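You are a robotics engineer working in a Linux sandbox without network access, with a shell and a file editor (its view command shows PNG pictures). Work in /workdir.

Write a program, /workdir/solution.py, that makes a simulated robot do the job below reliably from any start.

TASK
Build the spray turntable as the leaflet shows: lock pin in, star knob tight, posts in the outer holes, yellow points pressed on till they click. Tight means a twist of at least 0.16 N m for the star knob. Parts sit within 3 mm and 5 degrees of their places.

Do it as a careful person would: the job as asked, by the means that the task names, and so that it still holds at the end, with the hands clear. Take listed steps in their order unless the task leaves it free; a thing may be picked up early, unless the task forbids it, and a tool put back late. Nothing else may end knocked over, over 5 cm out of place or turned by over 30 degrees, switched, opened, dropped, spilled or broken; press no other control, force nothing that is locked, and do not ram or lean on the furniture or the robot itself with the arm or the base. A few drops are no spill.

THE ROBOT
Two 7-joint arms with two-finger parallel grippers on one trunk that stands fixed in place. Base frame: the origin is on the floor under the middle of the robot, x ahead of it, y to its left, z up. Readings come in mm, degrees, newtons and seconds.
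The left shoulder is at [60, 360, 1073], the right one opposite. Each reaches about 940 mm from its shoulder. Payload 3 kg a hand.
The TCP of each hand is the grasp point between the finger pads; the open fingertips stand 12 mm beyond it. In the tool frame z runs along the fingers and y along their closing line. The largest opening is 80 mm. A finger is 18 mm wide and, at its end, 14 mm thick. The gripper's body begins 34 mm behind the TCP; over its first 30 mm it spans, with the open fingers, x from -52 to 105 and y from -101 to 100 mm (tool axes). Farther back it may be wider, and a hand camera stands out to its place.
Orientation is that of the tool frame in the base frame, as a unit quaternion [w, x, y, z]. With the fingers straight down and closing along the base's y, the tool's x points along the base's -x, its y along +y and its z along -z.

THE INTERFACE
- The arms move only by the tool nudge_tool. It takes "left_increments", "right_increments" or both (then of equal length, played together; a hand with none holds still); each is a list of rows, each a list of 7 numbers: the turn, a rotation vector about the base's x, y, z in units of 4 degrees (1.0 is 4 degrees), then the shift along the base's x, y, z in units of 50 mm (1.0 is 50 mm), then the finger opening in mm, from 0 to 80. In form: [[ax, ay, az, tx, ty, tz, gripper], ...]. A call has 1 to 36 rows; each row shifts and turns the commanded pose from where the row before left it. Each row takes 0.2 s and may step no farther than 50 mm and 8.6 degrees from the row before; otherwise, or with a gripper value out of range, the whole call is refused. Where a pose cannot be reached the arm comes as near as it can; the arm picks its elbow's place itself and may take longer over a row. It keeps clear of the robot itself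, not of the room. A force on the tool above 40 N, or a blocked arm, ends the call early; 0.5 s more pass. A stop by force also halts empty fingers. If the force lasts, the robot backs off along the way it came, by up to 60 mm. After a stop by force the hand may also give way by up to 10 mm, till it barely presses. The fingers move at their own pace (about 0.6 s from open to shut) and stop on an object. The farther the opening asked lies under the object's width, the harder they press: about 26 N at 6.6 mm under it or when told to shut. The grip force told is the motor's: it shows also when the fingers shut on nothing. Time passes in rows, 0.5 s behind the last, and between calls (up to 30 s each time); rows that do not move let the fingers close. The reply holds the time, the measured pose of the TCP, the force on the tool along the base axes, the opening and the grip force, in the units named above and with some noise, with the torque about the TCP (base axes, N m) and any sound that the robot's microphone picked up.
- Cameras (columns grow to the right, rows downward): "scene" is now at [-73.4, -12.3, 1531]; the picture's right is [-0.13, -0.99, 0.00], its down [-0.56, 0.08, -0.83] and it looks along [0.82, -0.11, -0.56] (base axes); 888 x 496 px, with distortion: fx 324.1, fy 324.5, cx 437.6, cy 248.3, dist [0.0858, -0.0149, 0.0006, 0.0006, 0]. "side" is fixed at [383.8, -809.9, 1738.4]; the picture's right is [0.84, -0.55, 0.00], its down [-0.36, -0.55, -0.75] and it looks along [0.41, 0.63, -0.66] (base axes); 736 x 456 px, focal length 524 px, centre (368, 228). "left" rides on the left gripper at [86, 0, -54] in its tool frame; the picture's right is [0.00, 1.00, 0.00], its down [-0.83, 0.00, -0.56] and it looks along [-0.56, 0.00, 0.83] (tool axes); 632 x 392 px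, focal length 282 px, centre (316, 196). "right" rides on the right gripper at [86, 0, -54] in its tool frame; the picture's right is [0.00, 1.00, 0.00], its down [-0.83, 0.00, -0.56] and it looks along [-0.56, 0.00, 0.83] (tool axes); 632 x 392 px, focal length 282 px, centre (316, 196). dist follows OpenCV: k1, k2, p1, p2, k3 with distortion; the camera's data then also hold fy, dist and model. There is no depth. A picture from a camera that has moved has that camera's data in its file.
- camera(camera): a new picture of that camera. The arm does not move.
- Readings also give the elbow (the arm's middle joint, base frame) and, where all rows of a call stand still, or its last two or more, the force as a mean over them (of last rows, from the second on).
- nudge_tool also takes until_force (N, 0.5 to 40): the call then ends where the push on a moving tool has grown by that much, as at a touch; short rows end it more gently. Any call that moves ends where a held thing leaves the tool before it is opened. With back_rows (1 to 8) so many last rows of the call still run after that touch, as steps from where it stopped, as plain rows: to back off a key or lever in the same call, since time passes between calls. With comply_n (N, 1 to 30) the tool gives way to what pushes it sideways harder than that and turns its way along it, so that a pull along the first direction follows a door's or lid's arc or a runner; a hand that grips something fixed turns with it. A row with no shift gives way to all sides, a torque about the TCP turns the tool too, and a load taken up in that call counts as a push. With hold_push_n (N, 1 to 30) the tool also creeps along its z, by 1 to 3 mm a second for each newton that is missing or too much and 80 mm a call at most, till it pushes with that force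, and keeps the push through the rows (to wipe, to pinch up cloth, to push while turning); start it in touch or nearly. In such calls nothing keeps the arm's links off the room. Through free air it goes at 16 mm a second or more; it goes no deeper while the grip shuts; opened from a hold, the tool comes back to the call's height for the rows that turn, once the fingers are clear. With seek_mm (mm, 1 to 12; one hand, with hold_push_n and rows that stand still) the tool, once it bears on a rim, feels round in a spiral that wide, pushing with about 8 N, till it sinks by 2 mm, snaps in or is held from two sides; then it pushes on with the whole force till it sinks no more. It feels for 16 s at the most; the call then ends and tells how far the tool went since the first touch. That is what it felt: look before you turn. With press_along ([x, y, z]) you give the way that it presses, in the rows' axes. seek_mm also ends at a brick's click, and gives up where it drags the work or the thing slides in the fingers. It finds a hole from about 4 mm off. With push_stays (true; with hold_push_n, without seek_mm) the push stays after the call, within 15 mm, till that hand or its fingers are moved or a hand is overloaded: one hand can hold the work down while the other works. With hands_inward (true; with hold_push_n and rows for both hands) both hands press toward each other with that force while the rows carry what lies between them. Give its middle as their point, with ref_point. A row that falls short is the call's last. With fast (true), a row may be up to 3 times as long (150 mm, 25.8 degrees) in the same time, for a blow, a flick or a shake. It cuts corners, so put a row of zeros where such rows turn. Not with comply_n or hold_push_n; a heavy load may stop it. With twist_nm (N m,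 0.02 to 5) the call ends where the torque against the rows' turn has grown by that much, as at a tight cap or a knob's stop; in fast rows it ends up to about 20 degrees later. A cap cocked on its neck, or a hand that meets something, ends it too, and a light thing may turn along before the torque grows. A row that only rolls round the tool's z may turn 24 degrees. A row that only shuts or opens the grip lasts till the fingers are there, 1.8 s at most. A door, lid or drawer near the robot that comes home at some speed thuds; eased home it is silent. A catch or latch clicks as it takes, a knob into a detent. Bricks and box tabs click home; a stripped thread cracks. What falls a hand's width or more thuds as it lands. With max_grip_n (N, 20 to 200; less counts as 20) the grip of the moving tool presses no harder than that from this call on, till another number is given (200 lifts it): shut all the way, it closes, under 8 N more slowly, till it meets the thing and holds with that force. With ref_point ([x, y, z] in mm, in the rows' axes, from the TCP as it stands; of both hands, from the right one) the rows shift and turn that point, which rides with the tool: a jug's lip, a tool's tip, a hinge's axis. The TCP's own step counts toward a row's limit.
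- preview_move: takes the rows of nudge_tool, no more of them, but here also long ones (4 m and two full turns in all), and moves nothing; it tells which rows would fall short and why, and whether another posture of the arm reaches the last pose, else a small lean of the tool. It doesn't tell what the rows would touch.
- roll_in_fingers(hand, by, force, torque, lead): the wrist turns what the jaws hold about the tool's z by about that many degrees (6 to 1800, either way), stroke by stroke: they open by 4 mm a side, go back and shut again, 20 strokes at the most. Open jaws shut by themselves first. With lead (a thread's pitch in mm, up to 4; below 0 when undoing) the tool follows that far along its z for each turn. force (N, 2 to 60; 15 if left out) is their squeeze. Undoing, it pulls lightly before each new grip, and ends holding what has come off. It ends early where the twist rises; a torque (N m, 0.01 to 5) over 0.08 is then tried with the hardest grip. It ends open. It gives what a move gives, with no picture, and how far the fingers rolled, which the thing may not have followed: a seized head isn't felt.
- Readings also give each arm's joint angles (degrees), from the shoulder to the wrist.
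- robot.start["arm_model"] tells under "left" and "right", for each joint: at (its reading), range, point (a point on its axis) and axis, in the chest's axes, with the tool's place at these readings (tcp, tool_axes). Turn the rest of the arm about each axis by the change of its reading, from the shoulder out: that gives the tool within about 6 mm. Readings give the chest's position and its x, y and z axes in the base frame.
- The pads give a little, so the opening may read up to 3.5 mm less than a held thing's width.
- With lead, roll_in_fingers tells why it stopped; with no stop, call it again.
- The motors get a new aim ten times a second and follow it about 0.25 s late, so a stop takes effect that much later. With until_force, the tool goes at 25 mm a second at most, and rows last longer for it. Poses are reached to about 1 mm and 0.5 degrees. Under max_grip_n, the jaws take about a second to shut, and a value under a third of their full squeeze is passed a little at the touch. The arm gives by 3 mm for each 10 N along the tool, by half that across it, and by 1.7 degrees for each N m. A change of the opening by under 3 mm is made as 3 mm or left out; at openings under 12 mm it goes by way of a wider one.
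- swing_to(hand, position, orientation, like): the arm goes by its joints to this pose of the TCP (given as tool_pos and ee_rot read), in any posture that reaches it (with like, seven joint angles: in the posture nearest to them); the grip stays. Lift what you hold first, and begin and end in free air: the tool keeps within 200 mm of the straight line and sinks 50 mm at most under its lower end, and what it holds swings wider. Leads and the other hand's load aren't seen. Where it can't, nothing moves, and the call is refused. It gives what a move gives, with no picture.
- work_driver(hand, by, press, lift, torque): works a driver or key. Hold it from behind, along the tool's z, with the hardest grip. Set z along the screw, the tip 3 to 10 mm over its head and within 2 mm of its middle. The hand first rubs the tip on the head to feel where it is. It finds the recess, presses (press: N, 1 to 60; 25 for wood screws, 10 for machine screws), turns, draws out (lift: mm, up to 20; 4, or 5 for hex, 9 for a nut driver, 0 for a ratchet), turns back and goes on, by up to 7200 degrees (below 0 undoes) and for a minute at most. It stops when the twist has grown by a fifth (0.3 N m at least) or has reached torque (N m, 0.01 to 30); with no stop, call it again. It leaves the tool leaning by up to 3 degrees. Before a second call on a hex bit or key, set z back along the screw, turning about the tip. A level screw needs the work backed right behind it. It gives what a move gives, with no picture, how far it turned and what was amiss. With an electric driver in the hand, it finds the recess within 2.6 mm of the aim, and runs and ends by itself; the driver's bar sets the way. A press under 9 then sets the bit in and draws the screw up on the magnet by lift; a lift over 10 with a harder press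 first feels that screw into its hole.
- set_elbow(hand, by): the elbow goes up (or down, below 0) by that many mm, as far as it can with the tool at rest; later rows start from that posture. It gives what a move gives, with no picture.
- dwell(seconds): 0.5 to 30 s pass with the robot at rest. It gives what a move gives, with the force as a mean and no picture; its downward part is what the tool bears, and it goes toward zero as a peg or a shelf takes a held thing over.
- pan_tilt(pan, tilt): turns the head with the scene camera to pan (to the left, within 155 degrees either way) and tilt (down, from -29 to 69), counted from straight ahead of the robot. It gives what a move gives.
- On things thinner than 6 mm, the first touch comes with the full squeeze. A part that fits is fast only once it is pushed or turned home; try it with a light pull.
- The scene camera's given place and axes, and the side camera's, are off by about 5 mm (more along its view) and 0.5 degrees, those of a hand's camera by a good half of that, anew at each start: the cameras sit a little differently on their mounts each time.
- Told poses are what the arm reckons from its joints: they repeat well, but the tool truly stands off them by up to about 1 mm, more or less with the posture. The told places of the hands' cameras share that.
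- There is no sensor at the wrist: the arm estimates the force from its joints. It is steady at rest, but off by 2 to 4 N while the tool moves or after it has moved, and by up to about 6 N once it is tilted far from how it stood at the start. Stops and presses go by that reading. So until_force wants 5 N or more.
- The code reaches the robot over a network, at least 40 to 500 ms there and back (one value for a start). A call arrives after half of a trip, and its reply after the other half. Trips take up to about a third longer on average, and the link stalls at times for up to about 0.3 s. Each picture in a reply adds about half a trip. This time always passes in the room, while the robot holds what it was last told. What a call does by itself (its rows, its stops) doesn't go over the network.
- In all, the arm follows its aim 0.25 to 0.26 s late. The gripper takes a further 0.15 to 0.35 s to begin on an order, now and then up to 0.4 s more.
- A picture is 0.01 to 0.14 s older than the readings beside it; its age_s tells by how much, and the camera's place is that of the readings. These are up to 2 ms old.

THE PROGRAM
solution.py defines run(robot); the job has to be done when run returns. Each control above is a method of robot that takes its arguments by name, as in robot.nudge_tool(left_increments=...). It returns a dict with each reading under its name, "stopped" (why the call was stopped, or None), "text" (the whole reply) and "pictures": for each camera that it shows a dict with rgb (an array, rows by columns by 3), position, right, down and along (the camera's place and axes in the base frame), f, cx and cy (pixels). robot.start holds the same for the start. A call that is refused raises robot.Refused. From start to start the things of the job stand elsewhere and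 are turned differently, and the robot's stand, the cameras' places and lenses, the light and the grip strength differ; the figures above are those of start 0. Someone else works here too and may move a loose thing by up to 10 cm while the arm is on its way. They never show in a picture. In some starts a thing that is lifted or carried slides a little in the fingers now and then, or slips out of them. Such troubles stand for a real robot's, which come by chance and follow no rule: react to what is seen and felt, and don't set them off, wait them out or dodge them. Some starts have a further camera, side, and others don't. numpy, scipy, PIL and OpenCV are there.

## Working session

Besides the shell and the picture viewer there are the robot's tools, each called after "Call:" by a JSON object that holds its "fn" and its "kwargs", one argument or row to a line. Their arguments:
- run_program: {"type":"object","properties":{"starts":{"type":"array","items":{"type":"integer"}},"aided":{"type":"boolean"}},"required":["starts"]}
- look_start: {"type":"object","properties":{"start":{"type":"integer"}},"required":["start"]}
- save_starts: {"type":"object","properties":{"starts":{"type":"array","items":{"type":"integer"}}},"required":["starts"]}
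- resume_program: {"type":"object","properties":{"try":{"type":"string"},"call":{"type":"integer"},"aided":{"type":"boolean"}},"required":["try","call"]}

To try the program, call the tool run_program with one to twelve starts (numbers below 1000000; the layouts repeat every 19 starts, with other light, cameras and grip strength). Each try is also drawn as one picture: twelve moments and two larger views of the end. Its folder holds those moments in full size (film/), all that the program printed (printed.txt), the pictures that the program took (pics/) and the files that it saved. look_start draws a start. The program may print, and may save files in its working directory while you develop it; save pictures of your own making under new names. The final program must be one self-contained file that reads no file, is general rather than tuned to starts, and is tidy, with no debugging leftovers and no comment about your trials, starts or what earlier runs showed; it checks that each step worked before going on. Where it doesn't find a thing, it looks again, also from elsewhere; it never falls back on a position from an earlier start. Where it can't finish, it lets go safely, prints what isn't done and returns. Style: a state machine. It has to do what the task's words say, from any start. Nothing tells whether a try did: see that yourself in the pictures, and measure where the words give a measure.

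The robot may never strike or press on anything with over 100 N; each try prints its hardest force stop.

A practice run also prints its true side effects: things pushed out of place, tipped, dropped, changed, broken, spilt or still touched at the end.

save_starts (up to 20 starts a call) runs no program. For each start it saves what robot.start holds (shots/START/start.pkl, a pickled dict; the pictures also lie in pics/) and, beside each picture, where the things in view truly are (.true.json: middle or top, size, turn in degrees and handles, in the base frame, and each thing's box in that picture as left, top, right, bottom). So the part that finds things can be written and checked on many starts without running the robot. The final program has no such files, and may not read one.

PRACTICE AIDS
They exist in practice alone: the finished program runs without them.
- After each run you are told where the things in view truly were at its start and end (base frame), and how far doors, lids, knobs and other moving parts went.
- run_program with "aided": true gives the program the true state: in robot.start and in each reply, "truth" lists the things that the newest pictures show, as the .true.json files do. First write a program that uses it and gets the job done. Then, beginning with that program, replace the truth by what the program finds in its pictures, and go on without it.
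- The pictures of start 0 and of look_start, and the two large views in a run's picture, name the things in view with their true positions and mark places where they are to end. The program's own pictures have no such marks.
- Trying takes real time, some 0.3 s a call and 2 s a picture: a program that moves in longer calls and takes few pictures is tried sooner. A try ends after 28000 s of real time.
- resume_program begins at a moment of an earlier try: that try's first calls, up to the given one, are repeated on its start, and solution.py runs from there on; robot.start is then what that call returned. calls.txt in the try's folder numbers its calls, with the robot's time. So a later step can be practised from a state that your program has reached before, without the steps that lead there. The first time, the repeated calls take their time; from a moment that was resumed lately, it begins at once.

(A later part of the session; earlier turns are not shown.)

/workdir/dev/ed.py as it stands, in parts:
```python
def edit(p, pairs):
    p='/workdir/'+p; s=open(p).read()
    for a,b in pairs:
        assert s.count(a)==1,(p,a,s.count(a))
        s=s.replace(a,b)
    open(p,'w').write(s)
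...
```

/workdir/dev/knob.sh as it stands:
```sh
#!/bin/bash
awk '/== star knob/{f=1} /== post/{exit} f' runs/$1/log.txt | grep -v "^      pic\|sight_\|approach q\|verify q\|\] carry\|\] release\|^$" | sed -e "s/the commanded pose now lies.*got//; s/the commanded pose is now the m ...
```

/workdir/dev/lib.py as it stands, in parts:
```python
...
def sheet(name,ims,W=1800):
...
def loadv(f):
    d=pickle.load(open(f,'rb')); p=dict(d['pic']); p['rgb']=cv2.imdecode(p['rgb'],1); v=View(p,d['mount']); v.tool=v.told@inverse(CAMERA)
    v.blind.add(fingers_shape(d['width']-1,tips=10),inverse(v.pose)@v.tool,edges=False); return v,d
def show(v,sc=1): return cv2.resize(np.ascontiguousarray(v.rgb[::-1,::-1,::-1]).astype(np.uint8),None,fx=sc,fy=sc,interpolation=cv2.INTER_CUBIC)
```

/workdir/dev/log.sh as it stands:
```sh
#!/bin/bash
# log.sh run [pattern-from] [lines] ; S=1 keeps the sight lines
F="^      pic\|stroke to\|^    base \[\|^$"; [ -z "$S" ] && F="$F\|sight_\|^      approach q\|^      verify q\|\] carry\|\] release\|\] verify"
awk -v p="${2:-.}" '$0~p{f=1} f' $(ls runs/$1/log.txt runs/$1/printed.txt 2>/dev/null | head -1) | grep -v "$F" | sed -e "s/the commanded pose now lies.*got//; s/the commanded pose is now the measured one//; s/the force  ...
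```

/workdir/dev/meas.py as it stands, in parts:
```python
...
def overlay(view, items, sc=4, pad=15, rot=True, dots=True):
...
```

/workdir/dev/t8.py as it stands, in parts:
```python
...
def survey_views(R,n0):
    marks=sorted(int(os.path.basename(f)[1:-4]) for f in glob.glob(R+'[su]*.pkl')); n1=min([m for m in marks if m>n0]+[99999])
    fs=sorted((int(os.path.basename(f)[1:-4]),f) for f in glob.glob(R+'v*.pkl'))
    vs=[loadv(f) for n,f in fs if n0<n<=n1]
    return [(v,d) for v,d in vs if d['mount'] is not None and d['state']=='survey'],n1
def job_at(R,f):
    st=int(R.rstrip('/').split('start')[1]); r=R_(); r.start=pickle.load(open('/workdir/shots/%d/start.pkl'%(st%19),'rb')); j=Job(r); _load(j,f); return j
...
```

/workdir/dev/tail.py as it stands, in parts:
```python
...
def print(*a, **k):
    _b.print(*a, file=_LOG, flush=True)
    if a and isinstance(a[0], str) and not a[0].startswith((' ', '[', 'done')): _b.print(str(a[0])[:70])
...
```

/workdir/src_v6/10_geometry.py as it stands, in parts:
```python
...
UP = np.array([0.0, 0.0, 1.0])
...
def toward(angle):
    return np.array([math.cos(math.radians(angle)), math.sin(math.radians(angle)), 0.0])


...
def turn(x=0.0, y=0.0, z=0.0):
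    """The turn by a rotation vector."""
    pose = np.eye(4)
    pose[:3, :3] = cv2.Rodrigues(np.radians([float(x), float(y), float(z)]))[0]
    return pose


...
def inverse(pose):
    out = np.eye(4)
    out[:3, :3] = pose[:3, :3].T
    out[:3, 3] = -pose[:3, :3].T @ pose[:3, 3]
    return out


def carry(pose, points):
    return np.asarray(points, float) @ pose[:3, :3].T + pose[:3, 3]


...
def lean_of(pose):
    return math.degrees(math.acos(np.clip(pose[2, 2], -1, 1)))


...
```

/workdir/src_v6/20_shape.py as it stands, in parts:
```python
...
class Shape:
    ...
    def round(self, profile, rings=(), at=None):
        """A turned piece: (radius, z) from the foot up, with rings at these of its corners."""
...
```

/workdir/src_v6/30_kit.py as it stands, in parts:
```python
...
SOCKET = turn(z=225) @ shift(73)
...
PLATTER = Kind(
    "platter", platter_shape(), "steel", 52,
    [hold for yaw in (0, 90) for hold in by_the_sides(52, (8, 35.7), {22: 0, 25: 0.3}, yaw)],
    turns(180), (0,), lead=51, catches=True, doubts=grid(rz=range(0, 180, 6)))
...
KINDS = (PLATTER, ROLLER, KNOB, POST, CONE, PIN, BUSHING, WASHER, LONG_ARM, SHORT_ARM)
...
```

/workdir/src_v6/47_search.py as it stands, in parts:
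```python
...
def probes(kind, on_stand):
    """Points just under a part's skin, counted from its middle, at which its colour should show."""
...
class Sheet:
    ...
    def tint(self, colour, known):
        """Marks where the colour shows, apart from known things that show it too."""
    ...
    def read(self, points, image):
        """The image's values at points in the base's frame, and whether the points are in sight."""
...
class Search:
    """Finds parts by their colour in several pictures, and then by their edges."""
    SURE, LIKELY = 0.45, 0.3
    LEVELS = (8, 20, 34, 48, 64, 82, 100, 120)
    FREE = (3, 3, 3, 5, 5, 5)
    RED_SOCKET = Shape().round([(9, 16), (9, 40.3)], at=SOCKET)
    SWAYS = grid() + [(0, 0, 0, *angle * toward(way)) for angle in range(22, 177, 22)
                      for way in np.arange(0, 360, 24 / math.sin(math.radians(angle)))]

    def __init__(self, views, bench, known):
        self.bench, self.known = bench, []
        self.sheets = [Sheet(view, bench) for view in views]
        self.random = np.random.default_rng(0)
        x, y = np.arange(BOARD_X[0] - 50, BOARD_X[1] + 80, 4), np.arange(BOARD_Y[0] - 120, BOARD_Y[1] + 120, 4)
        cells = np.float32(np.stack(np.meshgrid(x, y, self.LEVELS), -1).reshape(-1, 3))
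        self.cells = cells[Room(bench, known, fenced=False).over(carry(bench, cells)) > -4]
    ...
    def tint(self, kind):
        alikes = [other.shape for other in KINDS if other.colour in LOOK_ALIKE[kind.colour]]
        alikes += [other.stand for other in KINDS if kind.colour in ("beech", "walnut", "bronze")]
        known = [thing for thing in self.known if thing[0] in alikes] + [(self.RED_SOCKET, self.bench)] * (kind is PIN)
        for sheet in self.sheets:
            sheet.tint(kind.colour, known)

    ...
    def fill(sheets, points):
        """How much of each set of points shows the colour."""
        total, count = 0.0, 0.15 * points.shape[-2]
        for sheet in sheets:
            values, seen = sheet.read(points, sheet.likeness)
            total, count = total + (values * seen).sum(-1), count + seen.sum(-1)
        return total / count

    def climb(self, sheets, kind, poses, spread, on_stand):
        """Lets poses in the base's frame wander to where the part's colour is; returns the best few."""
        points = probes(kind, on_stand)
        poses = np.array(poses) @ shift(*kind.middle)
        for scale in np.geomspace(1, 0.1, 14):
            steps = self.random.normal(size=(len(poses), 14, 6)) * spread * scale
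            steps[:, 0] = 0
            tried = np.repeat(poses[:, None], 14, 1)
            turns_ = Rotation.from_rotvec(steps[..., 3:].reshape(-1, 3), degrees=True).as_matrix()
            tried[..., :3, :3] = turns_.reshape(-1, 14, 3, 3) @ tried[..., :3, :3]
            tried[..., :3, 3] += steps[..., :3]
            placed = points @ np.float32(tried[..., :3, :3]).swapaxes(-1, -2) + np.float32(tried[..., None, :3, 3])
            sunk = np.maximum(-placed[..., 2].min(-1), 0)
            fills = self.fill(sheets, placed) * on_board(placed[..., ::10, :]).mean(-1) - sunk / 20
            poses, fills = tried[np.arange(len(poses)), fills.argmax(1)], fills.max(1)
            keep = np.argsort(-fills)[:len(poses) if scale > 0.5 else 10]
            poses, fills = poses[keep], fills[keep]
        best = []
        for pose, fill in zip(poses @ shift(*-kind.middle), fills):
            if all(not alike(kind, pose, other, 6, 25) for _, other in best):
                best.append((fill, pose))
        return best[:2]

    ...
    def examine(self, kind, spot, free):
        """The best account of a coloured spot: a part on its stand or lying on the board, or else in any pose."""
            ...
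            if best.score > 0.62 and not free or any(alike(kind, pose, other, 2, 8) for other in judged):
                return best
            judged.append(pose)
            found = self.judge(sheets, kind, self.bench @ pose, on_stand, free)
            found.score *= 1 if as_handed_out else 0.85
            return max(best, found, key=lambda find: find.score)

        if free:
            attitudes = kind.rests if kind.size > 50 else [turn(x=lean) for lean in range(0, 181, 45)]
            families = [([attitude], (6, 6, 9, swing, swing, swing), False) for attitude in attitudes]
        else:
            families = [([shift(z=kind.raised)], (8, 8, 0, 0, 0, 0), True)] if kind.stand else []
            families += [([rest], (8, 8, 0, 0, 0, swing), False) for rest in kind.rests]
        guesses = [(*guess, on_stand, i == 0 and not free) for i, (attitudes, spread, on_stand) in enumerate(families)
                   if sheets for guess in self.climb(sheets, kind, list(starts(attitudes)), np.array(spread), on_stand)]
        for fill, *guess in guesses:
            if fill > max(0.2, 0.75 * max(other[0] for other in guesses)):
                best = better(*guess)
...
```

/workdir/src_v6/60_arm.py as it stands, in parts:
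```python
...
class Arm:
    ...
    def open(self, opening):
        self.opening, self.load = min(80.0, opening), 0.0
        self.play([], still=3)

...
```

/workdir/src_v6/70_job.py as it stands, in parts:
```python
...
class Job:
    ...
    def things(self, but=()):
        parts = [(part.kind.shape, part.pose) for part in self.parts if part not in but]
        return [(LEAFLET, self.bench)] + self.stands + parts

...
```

```bash
cd /workdir; for d in runs/02[0-4]_*; do [ -f $d/log.txt ] && awk -v d=${d#runs/} '/choose ==/{sub(/.*== /,""); sub(/:.*/,""); s=$0} /left the fingers|not seen in the fingers|slid too far/{o=o" | "s" ("$1")"} END{print d, o}' $d/log.txt; done; dev/knob.sh 024_start67 8 | cut -c1-200; cat dev/t2.py | head -20
```

```text
020_start64 
021_start64 
022_start64 
023_start64 
024_start65 
024_start66 
024_start67  | bushing on the spindle (carry:)
024_start68  | platter on the bushing (insert:)
024_start69  | star knob tight (carry:)
024_start70 
024_start71  | platter on the bushing (carry:)
024_start72 
024_start78 
024_start80 
024_start81 
024_start83 
[329 t507 c0.7] choose == star knob tight: right cost 0.0 grip [ 0. 0. 23.] yaw 30 lean 0 -> yaw 60 lean 0 mounting True
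[334 t523 c0.3] approach 
[339 t531 c0.0] grasp w 33.8 gf 35 q [ 24. 38. 24. 78. -16. 68. 20.]
[345 t539 c0.2] align inhand [ 0.1 -0.02 0.17 0.12 -1.07 -0.01] seat [ 0.17 -0.31 -0.02]
 #346 ["row 8 (right hand): TOUCH; "] [605.0, -135.4, 1093.5] [1.2, 0.3, 0.8]
[347 t541 c0.0] insert inhand [ 0.12 -0.01 0.2 0.16 -2.06 -0.01] seat [ 0.17 -0.31 -0.02] at [-0.35 0.55 0.24] q [ -0. 7. 24. 106. -4. 68. -35.]
93.4/0.4,0.1 93.5/0.4,0.3 94.1/0.6,0.3 92.3/0.6,0.4 91.9/0.2,0.2 92.2/-0.1,0.1 90.1/-0.1,0.2 89.5/0.0,0.3 89.3/-0.3,-0.5 88.2/-0.3,0.3 88.2/-0.3,-0.9 87.5/-0.4,-0.7 87.1/-0.6,-0.7 86.8/-0.5,-0.3 
 #427 ['row 11 (right hand): TWIST; '] [605.3, -135.1, 1085.4] [0.3, 0.3, 0.7]
exec(open('/workdir/dev/lib.py').read())
class R: pass
def setup(st):
    r=R(); r.start=pickle.load(open('/workdir/shots/%d/start.pkl'%st,'rb')); j=Job(r); B=true_base(st)
    j.base=Part(BASE,B); j.steps=leaflet_steps(j.base); j.parts=[j.base]+[Part(k,p) for k,p in true_parts(B)]
    j.stands=[(p.kind.stand,raised(p.pose,-p.kind.raised)) for p in j.parts if p.kind.stand]
    j.workers=[a for a in j.arms if j.strain_of_look(a,carry(B,25*UP),230)<3]
    return j
d=lambda T:'%4.0f/%2.0f'%(yaw_and_lean(T)[0],np.linalg.norm(yaw_and_lean(T)[1]))
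if __name__=='__main__' and 'NORUN' not in globals():
  for st in map(int,sys.argv[1:]):
    j=setup(st); print('start',st)
    while any(s.part is None for s in j.steps):
        t0=time.time(); r=j.choose(); m=j.move
        if r!=j.approach: print(j.step.name,r.__name__); break
        print('  %-26s %-5s %4.1f'%(j.step.name,m.arm.name,m.cost),m.grip.pose[:3,3].round(1),d(m.source@m.grip.pose),'->',d(m.goal@m.grip.pose),'' if m.step else 'DETOUR %s'%carry(inverse(j.base.pose),m.goal[:3,3]),'drop %.0f'%(m.goal-j.step.place)[2,3] if m.step else '','%.1fs'%(time.time()-t0))
        j.part.local=m.goal
        if m.step: j.mount(j.step,j.part,j.step.final)
```

```bash
cd /workdir; S=1 dev/log.sh 024_start71 "platter on the bushing" 28 | cut -c1-220; python3 - <<'E'
exec(open('/workdir/dev/lib.py').read())
fs=sorted(glob.glob('/workdir/runs/024_start71/v*.pkl'))
fs=[f for f in fs if 190<=int(f.split('/v')[-1][:-4])<=230]
ims=[]
for f in fs[:9]:
    v,d=loadv(f); im=show(v); cv2.putText(im,f.split('/')[-1],(5,20),0,0.7,(0,0,255),2); ims.append(im)
sheet('a',ims,W=1900)
E
```

```text
[188 t332 c0.5] choose == platter on the bushing: left cost 2.2 grip [ 0. 0. 25.] yaw -90 lean 10 -> yaw -90 lean 10
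 sight_host q0.50 d [ 0.29 0.79 -0.31] r [ 0. -0. -0.]
 approach q0.56 d [1.04 0. 0. ] r [-0. -0. -0.05]
[194 t344 c0.5] approach 
[199 t355 c0.0] grasp w 51.9 gf 24 q [ -5. 30. 22. 90. -1. 59. -76.]
 #202 [] ['row 17 (left hand): the held thing left the tool; '] [594.6, -53.7, 1109.0] [1.2, -2.4, 3.3]
carry: the part has left the fingers
[204 t368 c0.0] recover 
 pushed_base q0.45 d [ 0.21 0.24 -0.27] r [ 0. 0. -0.17]
 pushed_base q0.44 d [ 0.59 0.35 -0. ] r [ 0. 0. -0.]
 pushed_base q0.43 d [ 0.76 -0.01 -0. ] r [ 0. 0. -0.32]
[216 t381 c2.7] survey 
 SEARCH platter 0.02; platter 0.06; platter 0.00; platter 0.08; platter 0.07; platter 0.00 missing ['platter']
 pushed_base q0.46 d [-0.17 -0.2 0.11] r [0. 0. 0.17]
 pushed_base q0.44 d [-0.18 -0.59 0. ] r [0. 0. 0.]
 pushed_base q0.46 d [-0.2 -0.3 0. ] r [0. 0. 0.3]
[258 t442 c8.2] survey 
 SEARCH platter 0.08; platter 0.00; platter 0.00; platter 0.14; platter 0.05; platter 0.06 missing ['platter']
[258 t442 c0.0] choose 
 pushed_base q0.45 d [-0.47 -0.16 0.14] r [-0. -0. 0.06]
 pushed_base q0.45 d [-1.15 -0.66 0. ] r [-0. 0. 0.]
 pushed_base q0.45 d [-1.27 -0.53 0. ] r [-0. 0. 0.14]
[302 t513 c6.5] survey 
 SEARCH platter 0.08; platter 0.10; platter 0.00; platter 0.10; platter 0.07; platter 0.07 missing ['platter']
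[302 t513 c0.0] choose 
 pushed_base q0.47 d [-0.18 -0.28 0.3 ] r [0. 0. 0.14]
 pushed_base q0.44 d [-0.33 -0.65 0. ] r [-0. 0. 0.]
 pushed_base q0.46 d [-0.32 -0.41 0. ] r [-0. 0. 0.28]
```

View /workdir/pics/a.png

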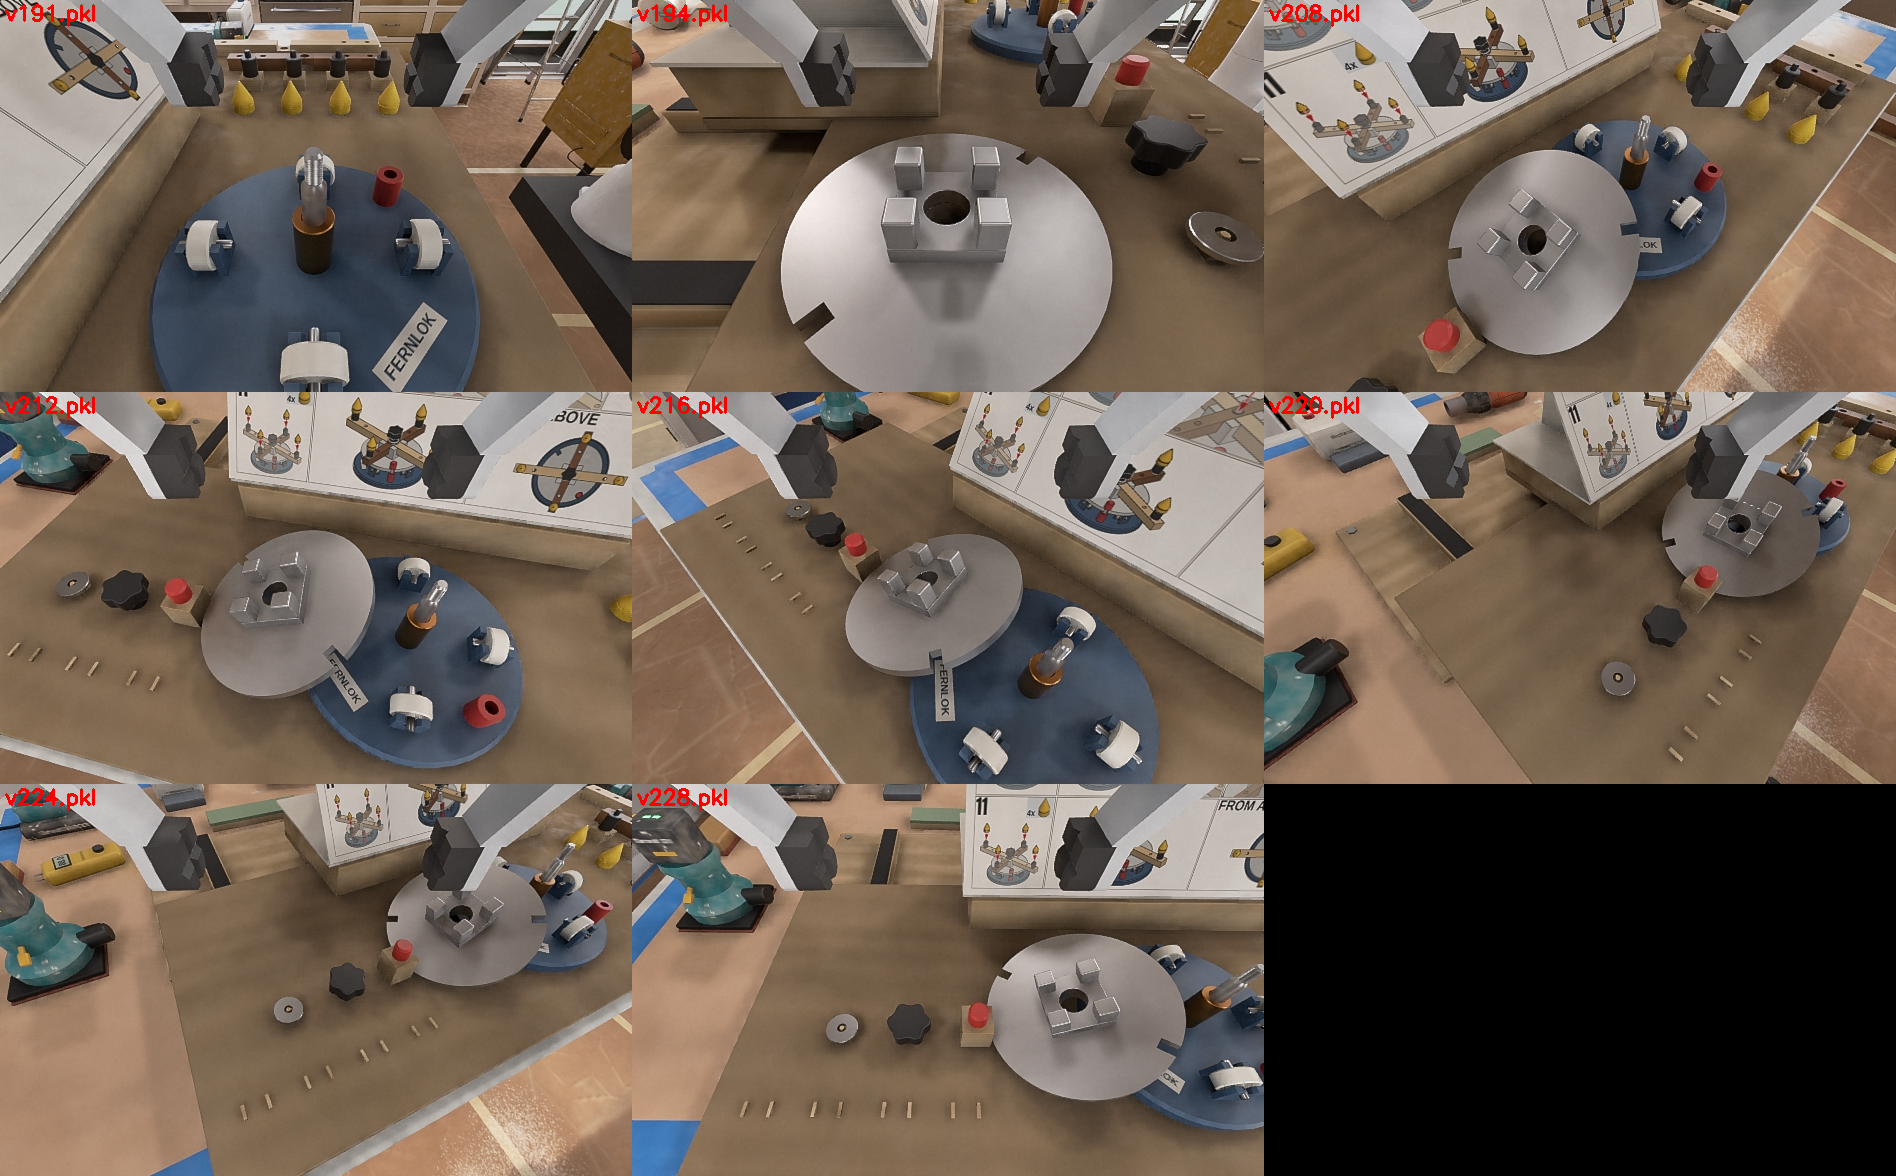

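```bash
cd /workdir; cat src/40_vision.py | sed -n 1,135p; sed -n 1,60p src/45_finding.py; cat dev/t16.py
```

```text
# ----------------------------------------------------------------------------
# Pictures, and fitting shapes to their edges
# ----------------------------------------------------------------------------

def camera_pose(picture):
    pose = shift(*picture["position"])
    u, _, vt = np.linalg.svd(np.column_stack([picture["right"], picture["down"], picture["along"]]))
    pose[:3, :3] = u @ vt
    return pose


class View:
    """A picture with its camera; mount is the camera's true pose in its told one."""

    def __init__(self, picture, mount=None):
        rgb = np.ascontiguousarray(picture["rgb"][:, :, :3]).astype(np.float32)
        self.focal = np.array([picture["f"], picture.get("fy", picture["f"])])
        self.centre = np.array([picture["cx"], picture["cy"]]) - 0.5
        if picture.get("dist") is not None:
            lens = np.diag([*self.focal, 1.0])
            lens[:2, 2] = self.centre
            rgb = cv2.undistort(rgb, lens, np.array(picture["dist"], float))
        self.rgb = rgb
        self.tones = cv2.GaussianBlur(np.sqrt(rgb + 8), (0, 0), 0.6)
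        self.size = np.array(rgb.shape[1::-1])
        self.told = camera_pose(picture)
        self.pose = self.told if mount is None else self.told @ mount
        self.blind = Shape()

    def pixels(self, in_camera):
        return self.centre + self.focal * in_camera[..., :2] / np.maximum(in_camera[..., 2:], 1.0)

    def project(self, points):
        return self.pixels(carry(inverse(self.pose), points))

    def inside(self, pixels, border=4):
        return np.all((pixels > border) & (pixels < self.size - 1 - border), axis=-1)

    def on_level(self, pixels, z):
        pixels = np.asarray(pixels, float)
        flat = (pixels - self.centre) / self.focal
        rays = np.concatenate([flat, np.ones_like(flat[..., :1])], -1) @ self.pose[:3, :3].T
        return self.pose[:3, 3] + rays * (z - self.pose[2, 3]) / np.minimum(rays[..., 2:], -1e-3)

    def silhouette(self, shape, pose):
        mask = np.zeros(self.size[::-1], np.uint8)
        for _, _, corners in shape.solids:
            seen = carry(inverse(self.pose) @ pose, corners)
            if seen[:, 2].max() > 5:
                pixels = np.clip(self.pixels(seen), -5000, 5000)
                cv2.fillConvexPoly(mask, cv2.convexHull(np.int32(pixels * 8)), 1, shift=3)
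        return mask > 0

    def edge_strength(self, pixels, normals, reach):
        """The colour gradient across each edge point, in half pixels out to the reach."""
        steps = np.arange(-reach - 1, reach + 1.01, 0.5)
        across = pixels[:, None] + steps[:, None] * normals[:, None]
        along = normals[:, None, ::-1] * (1, -1)
        profile = sum(sample(self.tones, across + k * along) for k in (-0.8, 0, 0.8)) / 3
        slope = profile[:, 2:] - profile[:, :-2]
        grey = slope.mean(2, keepdims=True)
        return steps[1:-1], np.sqrt(grey[..., 0] ** 2 + 2.0 * ((slope - grey) ** 2).sum(2))


def sample(image, pixels):
    return cv2.remap(image, pixels.astype(np.float32), None, cv2.INTER_LINEAR, borderMode=cv2.BORDER_REPLICATE)


def visible_edges(view, shape, in_camera, screens=(), limit=700):
    """Edge points of a shape, their pixels and normals; screens are (shape, pose in the camera)."""
    eye = inverse(in_camera)[:3, 3]
    points, tangents = shape.outline(eye)
    seen = carry(in_camera, points)
    pixels = view.pixels(seen)
    along = view.pixels(seen + 0.1 * tangents @ in_camera[:3, :3].T) - pixels
    length = np.linalg.norm(along, axis=1) * seen[:, 2] / (0.1 * view.focal[0])
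    keep = np.flatnonzero(view.inside(pixels) & (seen[:, 2] > 20) & (length > 0.3))
    keep = keep[::max(1, len(keep) // (2 * limit))]
    keep = keep[~shape.hides(eye, points[keep])]
    keep = keep[~view.blind.hides(np.zeros(3), seen[keep], 0.0)]
    for screen, pose in screens:
        back = inverse(pose)
        keep = keep[~screen.hides(back[:3, 3], carry(back, seen[keep]), -0.1)]
    return points[keep], pixels[keep], unit(along[keep, ::-1] * (1, -1))


def nearest_edges(view, pixels, normals, reach):
    """How far each edge point has to go to meet an edge, and how clear that edge is (0 to 1)."""
    steps, strength = view.edge_strength(pixels, normals, reach)
    left, middle, right = strength[:, :-2], strength[:, 1:-1], strength[:, 2:]
    peaks = np.where((middle >= left) & (middle > right), middle, 0)
    best = (peaks / (peaks + 1.0) * np.exp(-(steps[1:-1] / reach) ** 2)).argmax(1)
    rows = np.arange(len(best))
    a, b, c = left[rows, best], middle[rows, best], right[rows, best]
    offset = steps[1:-1][best] + np.clip(0.25 * (c - a) / (2 * b - a - c + 1e-6), -0.25, 0.25)
    peak = peaks[rows, best]
    return offset, peak ** 2 / (peak ** 2 + 0.2 ** 2)


def fit(sights, start, spread, reaches=(6, 4, 3, 2, 2, 2)):
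    """Fits values, known to lie about spread from start, to the edges in pictures.

    A sight is (view, shape, place, screens); place(values) is the shape's pose in the camera.
    Returns the values, the share of edge points that found an edge (in the direction where
    it is least), and that share weighted by their number.
    """
    start, spread = np.array(start, float), np.array(spread, float)
    values, share = start.copy(), 0.0
    for reach in reaches:
        misses, slopes, clear, across = [], [], [], []
        for view, shape, place, screens in sights:
            points, pixels, normals = visible_edges(view, shape, place(values), screens)
            if len(points) < 8:
                continue
            offset, weight = nearest_edges(view, pixels, normals, reach)
            moved = [view.pixels(carry(place(values + 0.01 * e), points)) for e in np.eye(len(values))]
            slopes.append(np.column_stack([((m - pixels) * normals).sum(1) / 0.01 for m in moved]))
            misses.append(offset)
            clear.append(weight)
            across.append(normals)
        if not misses:
            return values, 0.0, 0.0
        misses, slopes, clear = np.concatenate(misses), np.vstack(slopes), np.concatenate(clear)
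        step = np.zeros(len(values))
        for scale in reach * np.array([1.0, 0.6, 0.4, 0.3]):
            weight = clear / (1 + ((misses - slopes @ step) / scale) ** 2) ** 2
            normal = slopes.T @ (slopes * weight[:, None]) + np.diag(spread ** -2)
            step = np.linalg.solve(normal, slopes.T @ (weight * misses) - (values - start) / spread ** 2)
        values = values + step
        met, across = clear * np.exp(-((misses - slopes @ step) / 0.9) ** 2), np.vstack(across)
        shares = np.linalg.solve(across.T @ across + 0.5 * np.eye(2), (across.T * met) @ across)
        share = float(np.linalg.eigvals(shares).real.min())
    return values, share, share * math.sqrt(len(clear))


# ----------------------------------------------------------------------------
# Finding things
# ----------------------------------------------------------------------------

# Bounds on log brightness, log red/green and log blue/green, counted from the board's.
COLOURS = {
    "white": ((0.2, 9), (-0.3, -0.07), (0.1, 0.32)),
    "steel": ((-0.45, 9), (-0.25, -0.04), (0.08, 0.3)),
    "black": ((-9, -0.3), (-0.2, 0.03), (0.06, 0.32)),
    "bronze": ((-9, 9), (0.2, 9), (-9, -0.2)),
    "red": ((-9, 9), (0.42, 9), (-0.1, 9)),
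    "yellow": ((-9, 9), (-0.15, 0.17), (-9, -0.42)),
    "beech": ((0.27, 9), (-0.11, 0.07), (-0.1, 0.1)),
    "walnut": ((-9, 9), (0.045, 0.36), (-0.33, 0.17)),
}
LOOK_ALIKE = {colour: group for group in (("white", "steel", "black"), ("bronze", "red", "yellow", "beech", "walnut"))
              for colour in group}
LEVEL = (3, 3, 0.01, 0.01, 0.01, 4)
FINE, WIDE = (3, 2, 2, 1.5), (8, 6, 4, 3, 2, 2)


def colours_of(view):
    logs = np.log(cv2.GaussianBlur(view.rgb, (0, 0), 0.8) + 6)
    return np.dstack([logs.mean(2), logs[..., 0] - logs[..., 1], logs[..., 2] - logs[..., 1]])


def merged(things, frame=SAME, edges=False):
    """One shape, in the frame, from (shape, pose) pairs."""
    whole = Shape()
    for shape, pose in things:
        whole.add(shape, inverse(frame) @ pose, edges)
    return whole


def refine(views, shape, pose, spread, around=(), frame=None, reaches=WIDE, starts=((0, 0, 0, 0, 0, 0),)):
    """The pose fitted to the pictures and the share of its edges seen; spread and starts count in the frame.

    Of several pictures, each may have been taken a little askew.
    """
    corners = carry(pose, shape.corners())
    middle = (corners.min(0) + corners.max(0)) / 2
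    frame = shift(*middle) if frame is None else frame
    local, screen = inverse(frame) @ pose, merged(around)
    askew = np.zeros(2 * len(views) if len(views) > 1 else 0)
    sights = []
    for i, view in enumerate(views):
        def place(v, to=inverse(view.pose) @ frame, own=slice(6 + 2 * i, 8 + 2 * i)):
            return turn(*v[own]) @ to @ twist(v[:6]) @ local

        near = screen.near_line(view.pose[:3, 3], middle, np.linalg.norm(corners - middle, axis=1).max() + 10)
        sights.append((view, shape, place, [(near, inverse(view.pose))]))
    starts, spread = [np.r_[start, askew] for start in starts], np.r_[spread, askew + 0.12]
    if len(starts) > 5:
        starts = sorted(starts, key=lambda start: -fit(sights, start, spread, reaches[:1])[2])[:3]
    values, share, _ = max((fit(sights, start, spread, reaches) for start in starts), key=lambda result: result[2])
    return frame @ twist(values[:6]) @ local, share * math.exp(-(np.abs(values[6:]).max(initial=0) / 0.6) ** 4)


def base_guesses(view):
    """Poses of the base that blue discs with a red spot suggest."""
# t16.py RUN:u... : replay a survey with the job as it was; prints base re-fit and new finds
NORUN=1
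exec(open('/workdir/dev/t8.py').read())
DEBUG=[]
_examine=Search.examine
def _ex(self,kind,spot,free):
    f=_examine(self,kind,spot,free); DEBUG.append((kind.name,f)); return f
Search.examine=_ex
ims=[]
for a in sys.argv[1:]:
    R,n=a.split(':'); R='runs/'+R+'/'
    us=sorted(int(os.path.basename(f)[1:-4]) for f in glob.glob(R+'u*.pkl'))
    for n0 in (us[1:] if n=='all' else [min(us,key=lambda u:abs(u-int(n.rstrip('r'))))]):
        vs,n1=survey_views(R,n0); j=job_at(R,R+'u%03d.pkl'%n0); views=[v for v,d in vs]
        if not views: continue
        B=j.base.pose; t0=time.time(); P=j.pushed_base(views); j.base.local=B if P is None else P
        print(a,n0,len(vs),'views; base moved',(j.base.pose-B)[:2,3],'%.1f'%wrap(yaw_of(j.base.pose)-yaw_of(B)),'%.1fs'%(time.time()-t0))
        if os.environ.get('B'): continue
        if n.endswith('r'): j.parts=[p for p in j.parts if p.host or p.kind is not j.step.kind]
        old=list(j.parts); DEBUG.clear(); t0=time.time(); j.recognise(views)
        print('   %.0fs'%(time.time()-t0),'dropped',[p.kind.name for p in old if p not in j.parts],'missing',[k.name for k in KINDS if j.missing(k)],' '.join('%s %.2f'%(n[:5],f.score) for n,f in DEBUG))
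        for p in j.parts:
            if p not in old:
                print('   new',p.kind.name,carry(inverse(j.base.pose),p.middle),'lean %.0f'%lean_of(p.pose))
                for v in views[:3]:
                    v.rgb=255*(v.rgb/255)**0.75; ims.append(overlay(v,[(p.kind.shape,p.pose)],sc=3,pad=20)[:300,:300])
if ims: sheet('a',ims,W=1500)
```

```bash
cd /workdir; cat > dev/t18.py <<'E'
# t18.py RUN:u KIND : show the colour maps and spots of a survey
NORUN=1
exec(open('/workdir/dev/t8.py').read())
R,n=sys.argv[1].split(':'); R='runs/'+R+'/'; n0=int(n); kind={k.name:k for k in KINDS}[sys.argv[2]]
vs,n1=survey_views(R,n0); j=job_at(R,R+'u%03d.pkl'%n0); views=[v for v,d in vs]
S=Search(views,j.bench,j.things([p for p in j.parts if p.kind is kind and p.host is None])); S.tint(kind)
spots=list(itertools.islice(S.spots(kind),4)); print(spots)
_climb=Search.climb
def cl(self,*a):
    r=_climb(self,*a); print('    climb',[('%.2f'%f,carry(p,kind.middle).round(),round(lean_of(p))) for f,p in r]); return r
Search.climb=cl
_j=Search.judge
def ju(self,*a,**k):
    r=_j(self,*a,**k); print('    judge %.2f'%r.score,carry(inverse(j.bench)@r.pose,kind.middle).round(),round(lean_of(r.pose))); return r
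Search.judge=ju
ims=[]
for free in (False,True):
    for s in spots[:2]:
        print(free,s); f=S.examine(kind,s,free)
for sh in S.sheets[:3]:
    ims.append(overlay(sh.view,[(kind.shape,f.pose)],sc=1,crop=False))
for sh in S.sheets[:3]:
    ims.append(np.uint8(255*np.dstack([sh.likeness,sh.likeness,np.maximum(sh.likeness,0.4*sh.blind)]))[::-1,::-1])
sheet('a',ims,W=1900)
E
python3 dev/t18.py 024_start71:204 platter
```

```text
[array([-23., 118.,   8.], dtype=float32), array([ 29., 118.,   8.], dtype=float32), array([-3., 70., 34.], dtype=float32), array([  1., 166.,   8.], dtype=float32)]
False [-23. 118.   8.]
    climb [('0.84', array([-19., 125.,  18.]), 0)]
    judge 0.02 [-18. 126.  18.] 0
False [ 29. 118.   8.]
    climb [('0.92', array([ 17., 103.,  18.]), 0)]
    judge 0.06 [ 18. 105.  18.] 0
True [-23. 118.   8.]
    climb [('0.86', array([-14., 116.,  25.]), 5)]
    judge 0.10 [-13. 116.  26.] 2
True [ 29. 118.   8.]
    climb [('0.92', array([ 20., 103.,  20.]), 2)]
    judge 0.08 [ 16. 102.  27.] 1
```

View /workdir/pics/a.png

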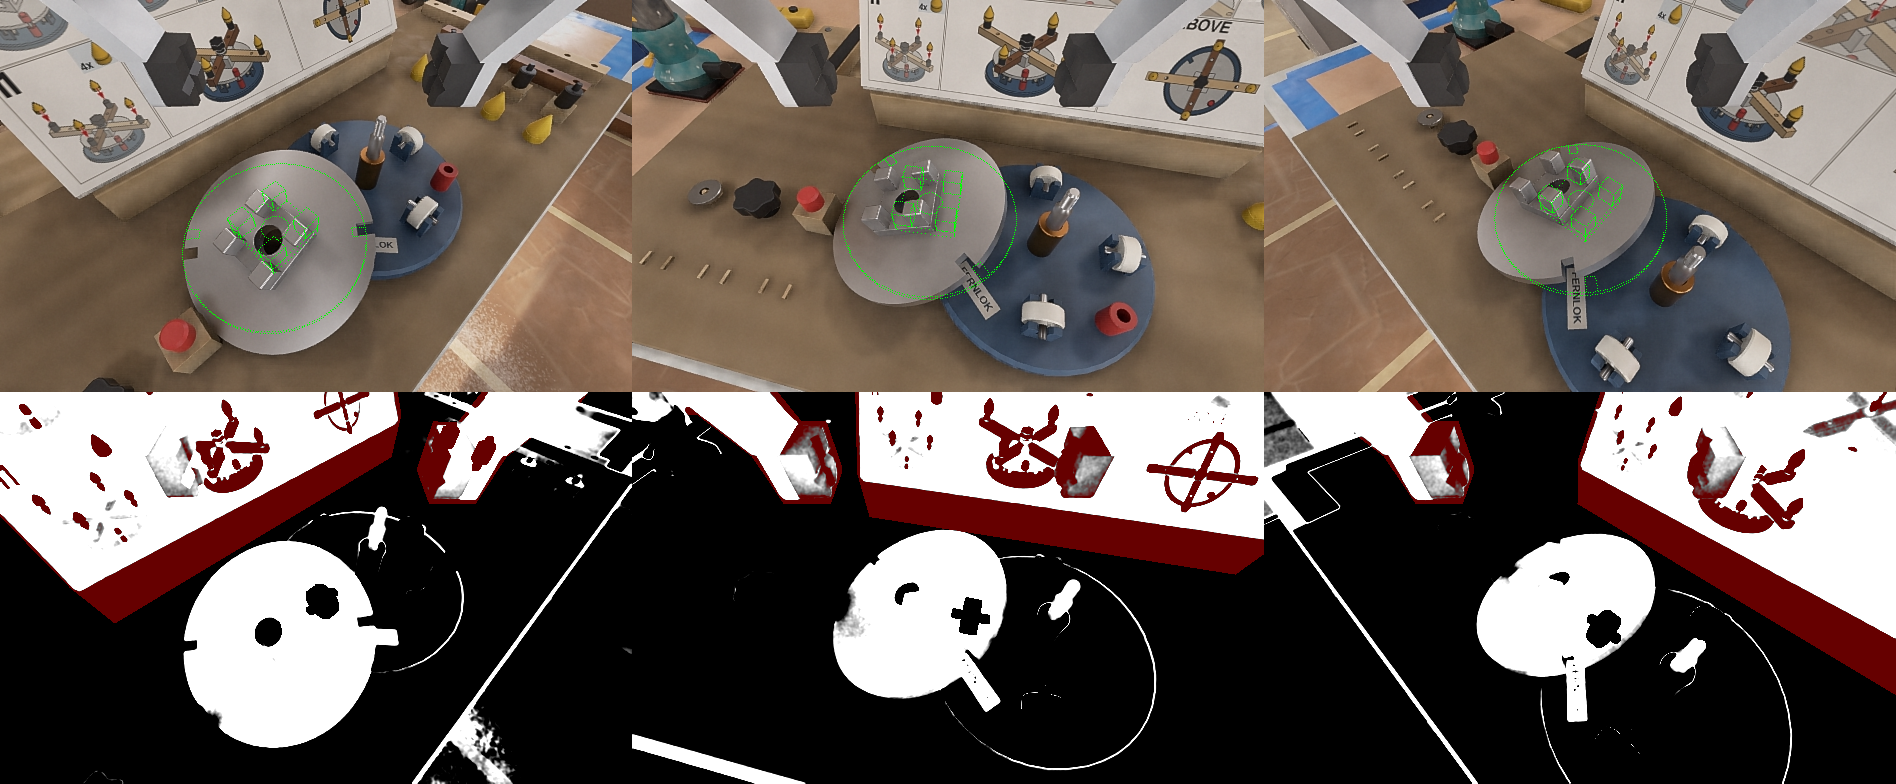

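```bash
cd /workdir; cat dev/ed.py; python3 - <<'E'
exec(open('/workdir/dev/ed.py').read())
edit('src/47_search.py',[
("""    RED_SOCKET = Shape().round([(9, 16), (9, 40.3)], at=SOCKET)
""","""    RED_SOCKET = Shape().round([(9, 16), (9, 40.3)], at=SOCKET)
    HALO = np.float32([86 * toward(angle) + 7 * UP - PLATTER.middle for angle in range(0, 360, 10)])
"""),
("""        \"\"\"Lets poses in the base's frame wander to where the part's colour is; returns the best few.\"\"\"
        points = probes(kind, on_stand)
""","""        \"\"\"Lets poses in the base's frame wander to where the part's colour is; returns the best few.

        In the halo round the platter its colour must not show.
        \"\"\"
        def place(points):
            return points @ np.float32(tried[..., :3, :3]).swapaxes(-1, -2) + np.float32(tried[..., None, :3, 3])

"""),
("""            placed = points @ np.float32(tried[..., :3, :3]).swapaxes(-1, -2) + np.float32(tried[..., None, :3, 3])
            sunk""","""            placed = place(probes(kind, on_stand))
            sunk"""),
("""            poses, fills = tried[np""","""            fills -= self.fill(sheets, place(self.HALO)) / 2 if kind is PLATTER else 0
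            poses, fills = tried[np"""),
("""            attitudes = kind.rests if kind.size > 50 else [turn(x=lean) for lean in range(0, 181, 45)]
""","""            attitudes = kind.rests if long else [turn(x=lean) for lean in range(0, 181, 45)]
"""),
])
E
python3 dev/t18.py 024_start71:204 platter
```

```text
def edit(p, pairs):
    p='/workdir/'+p; s=open(p).read()
    for a,b in pairs:
        assert s.count(a)==1,(p,a,s.count(a))
        s=s.replace(a,b)
    open(p,'w').write(s)
def cut(p, start, end, new):
    p='/workdir/'+p; s=open(p).read(); i=s.index(start); j=s.index(end,i) if end else len(s)
    open(p,'w').write(s[:i]+new+s[j:])
[array([-23., 118.,   8.], dtype=float32), array([ 29., 118.,   8.], dtype=float32), array([-3., 70., 34.], dtype=float32), array([  1., 166.,   8.], dtype=float32)]
False [-23. 118.   8.]
    climb [('0.65', array([-14., 130.,  18.]), 0)]
    judge 0.06 [-12. 131.  18.] 0
False [ 29. 118.   8.]
    climb [('0.64', array([ 37., 106.,  18.]), 0)]
    judge 0.08 [ 37. 105.  18.] 0
True [-23. 118.   8.]
    climb [('0.68', array([-22., 111.,  37.]), 16)]
    climb [('0.84', array([ -5., 117.,  47.]), 24), ('0.84', array([ -2., 109.,  40.]), 16)]
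    climb [('0.59', array([  2., 101.,  58.]), 131), ('0.59', array([-22., 100.,  78.]), 106)]
    climb [('0.85', array([ -3., 108.,  24.]), 158), ('0.80', array([  2., 103.,  39.]), 159)]
    climb [('0.69', array([  1., 107.,  28.]), 172)]
    judge 0.08 [-22. 112.  37.] 17
    judge 0.72 [  2. 118.  46.] 22
    judge 0.15 [ -2. 110.  42.] 18
    judge 0.88 [  4. 107.  20.] 158
    judge 0.13 [  2. 104.  33.] 156
    judge 0.36 [  4. 111.  24.] 167
True [ 29. 118.   8.]
    climb [('0.67', array([ 32., 113.,  31.]), 10)]
    climb [('0.81', array([  1., 106.,  50.]), 15), ('0.72', array([ 42., 102.,  39.]), 16)]
    climb [('0.56', array([ 21., 103.,  76.]), 90), ('0.52', array([ 27., 111.,  56.]), 125)]
    climb [('0.83', array([  3., 106.,  26.]), 166), ('0.75', array([  6., 115.,  30.]), 161)]
    climb [('0.87', array([  8., 109.,  22.]), 162)]
    judge 0.13 [ 26. 116.  29.] 14
    judge 0.14 [ -0. 108.  50.] 13
    judge 0.07 [ 45. 102.  34.] 17
    judge 0.88 [  4. 107.  20.] 158
    judge 0.88 [  4. 107.  20.] 158
    judge 0.88 [  4. 107.  20.] 158
```

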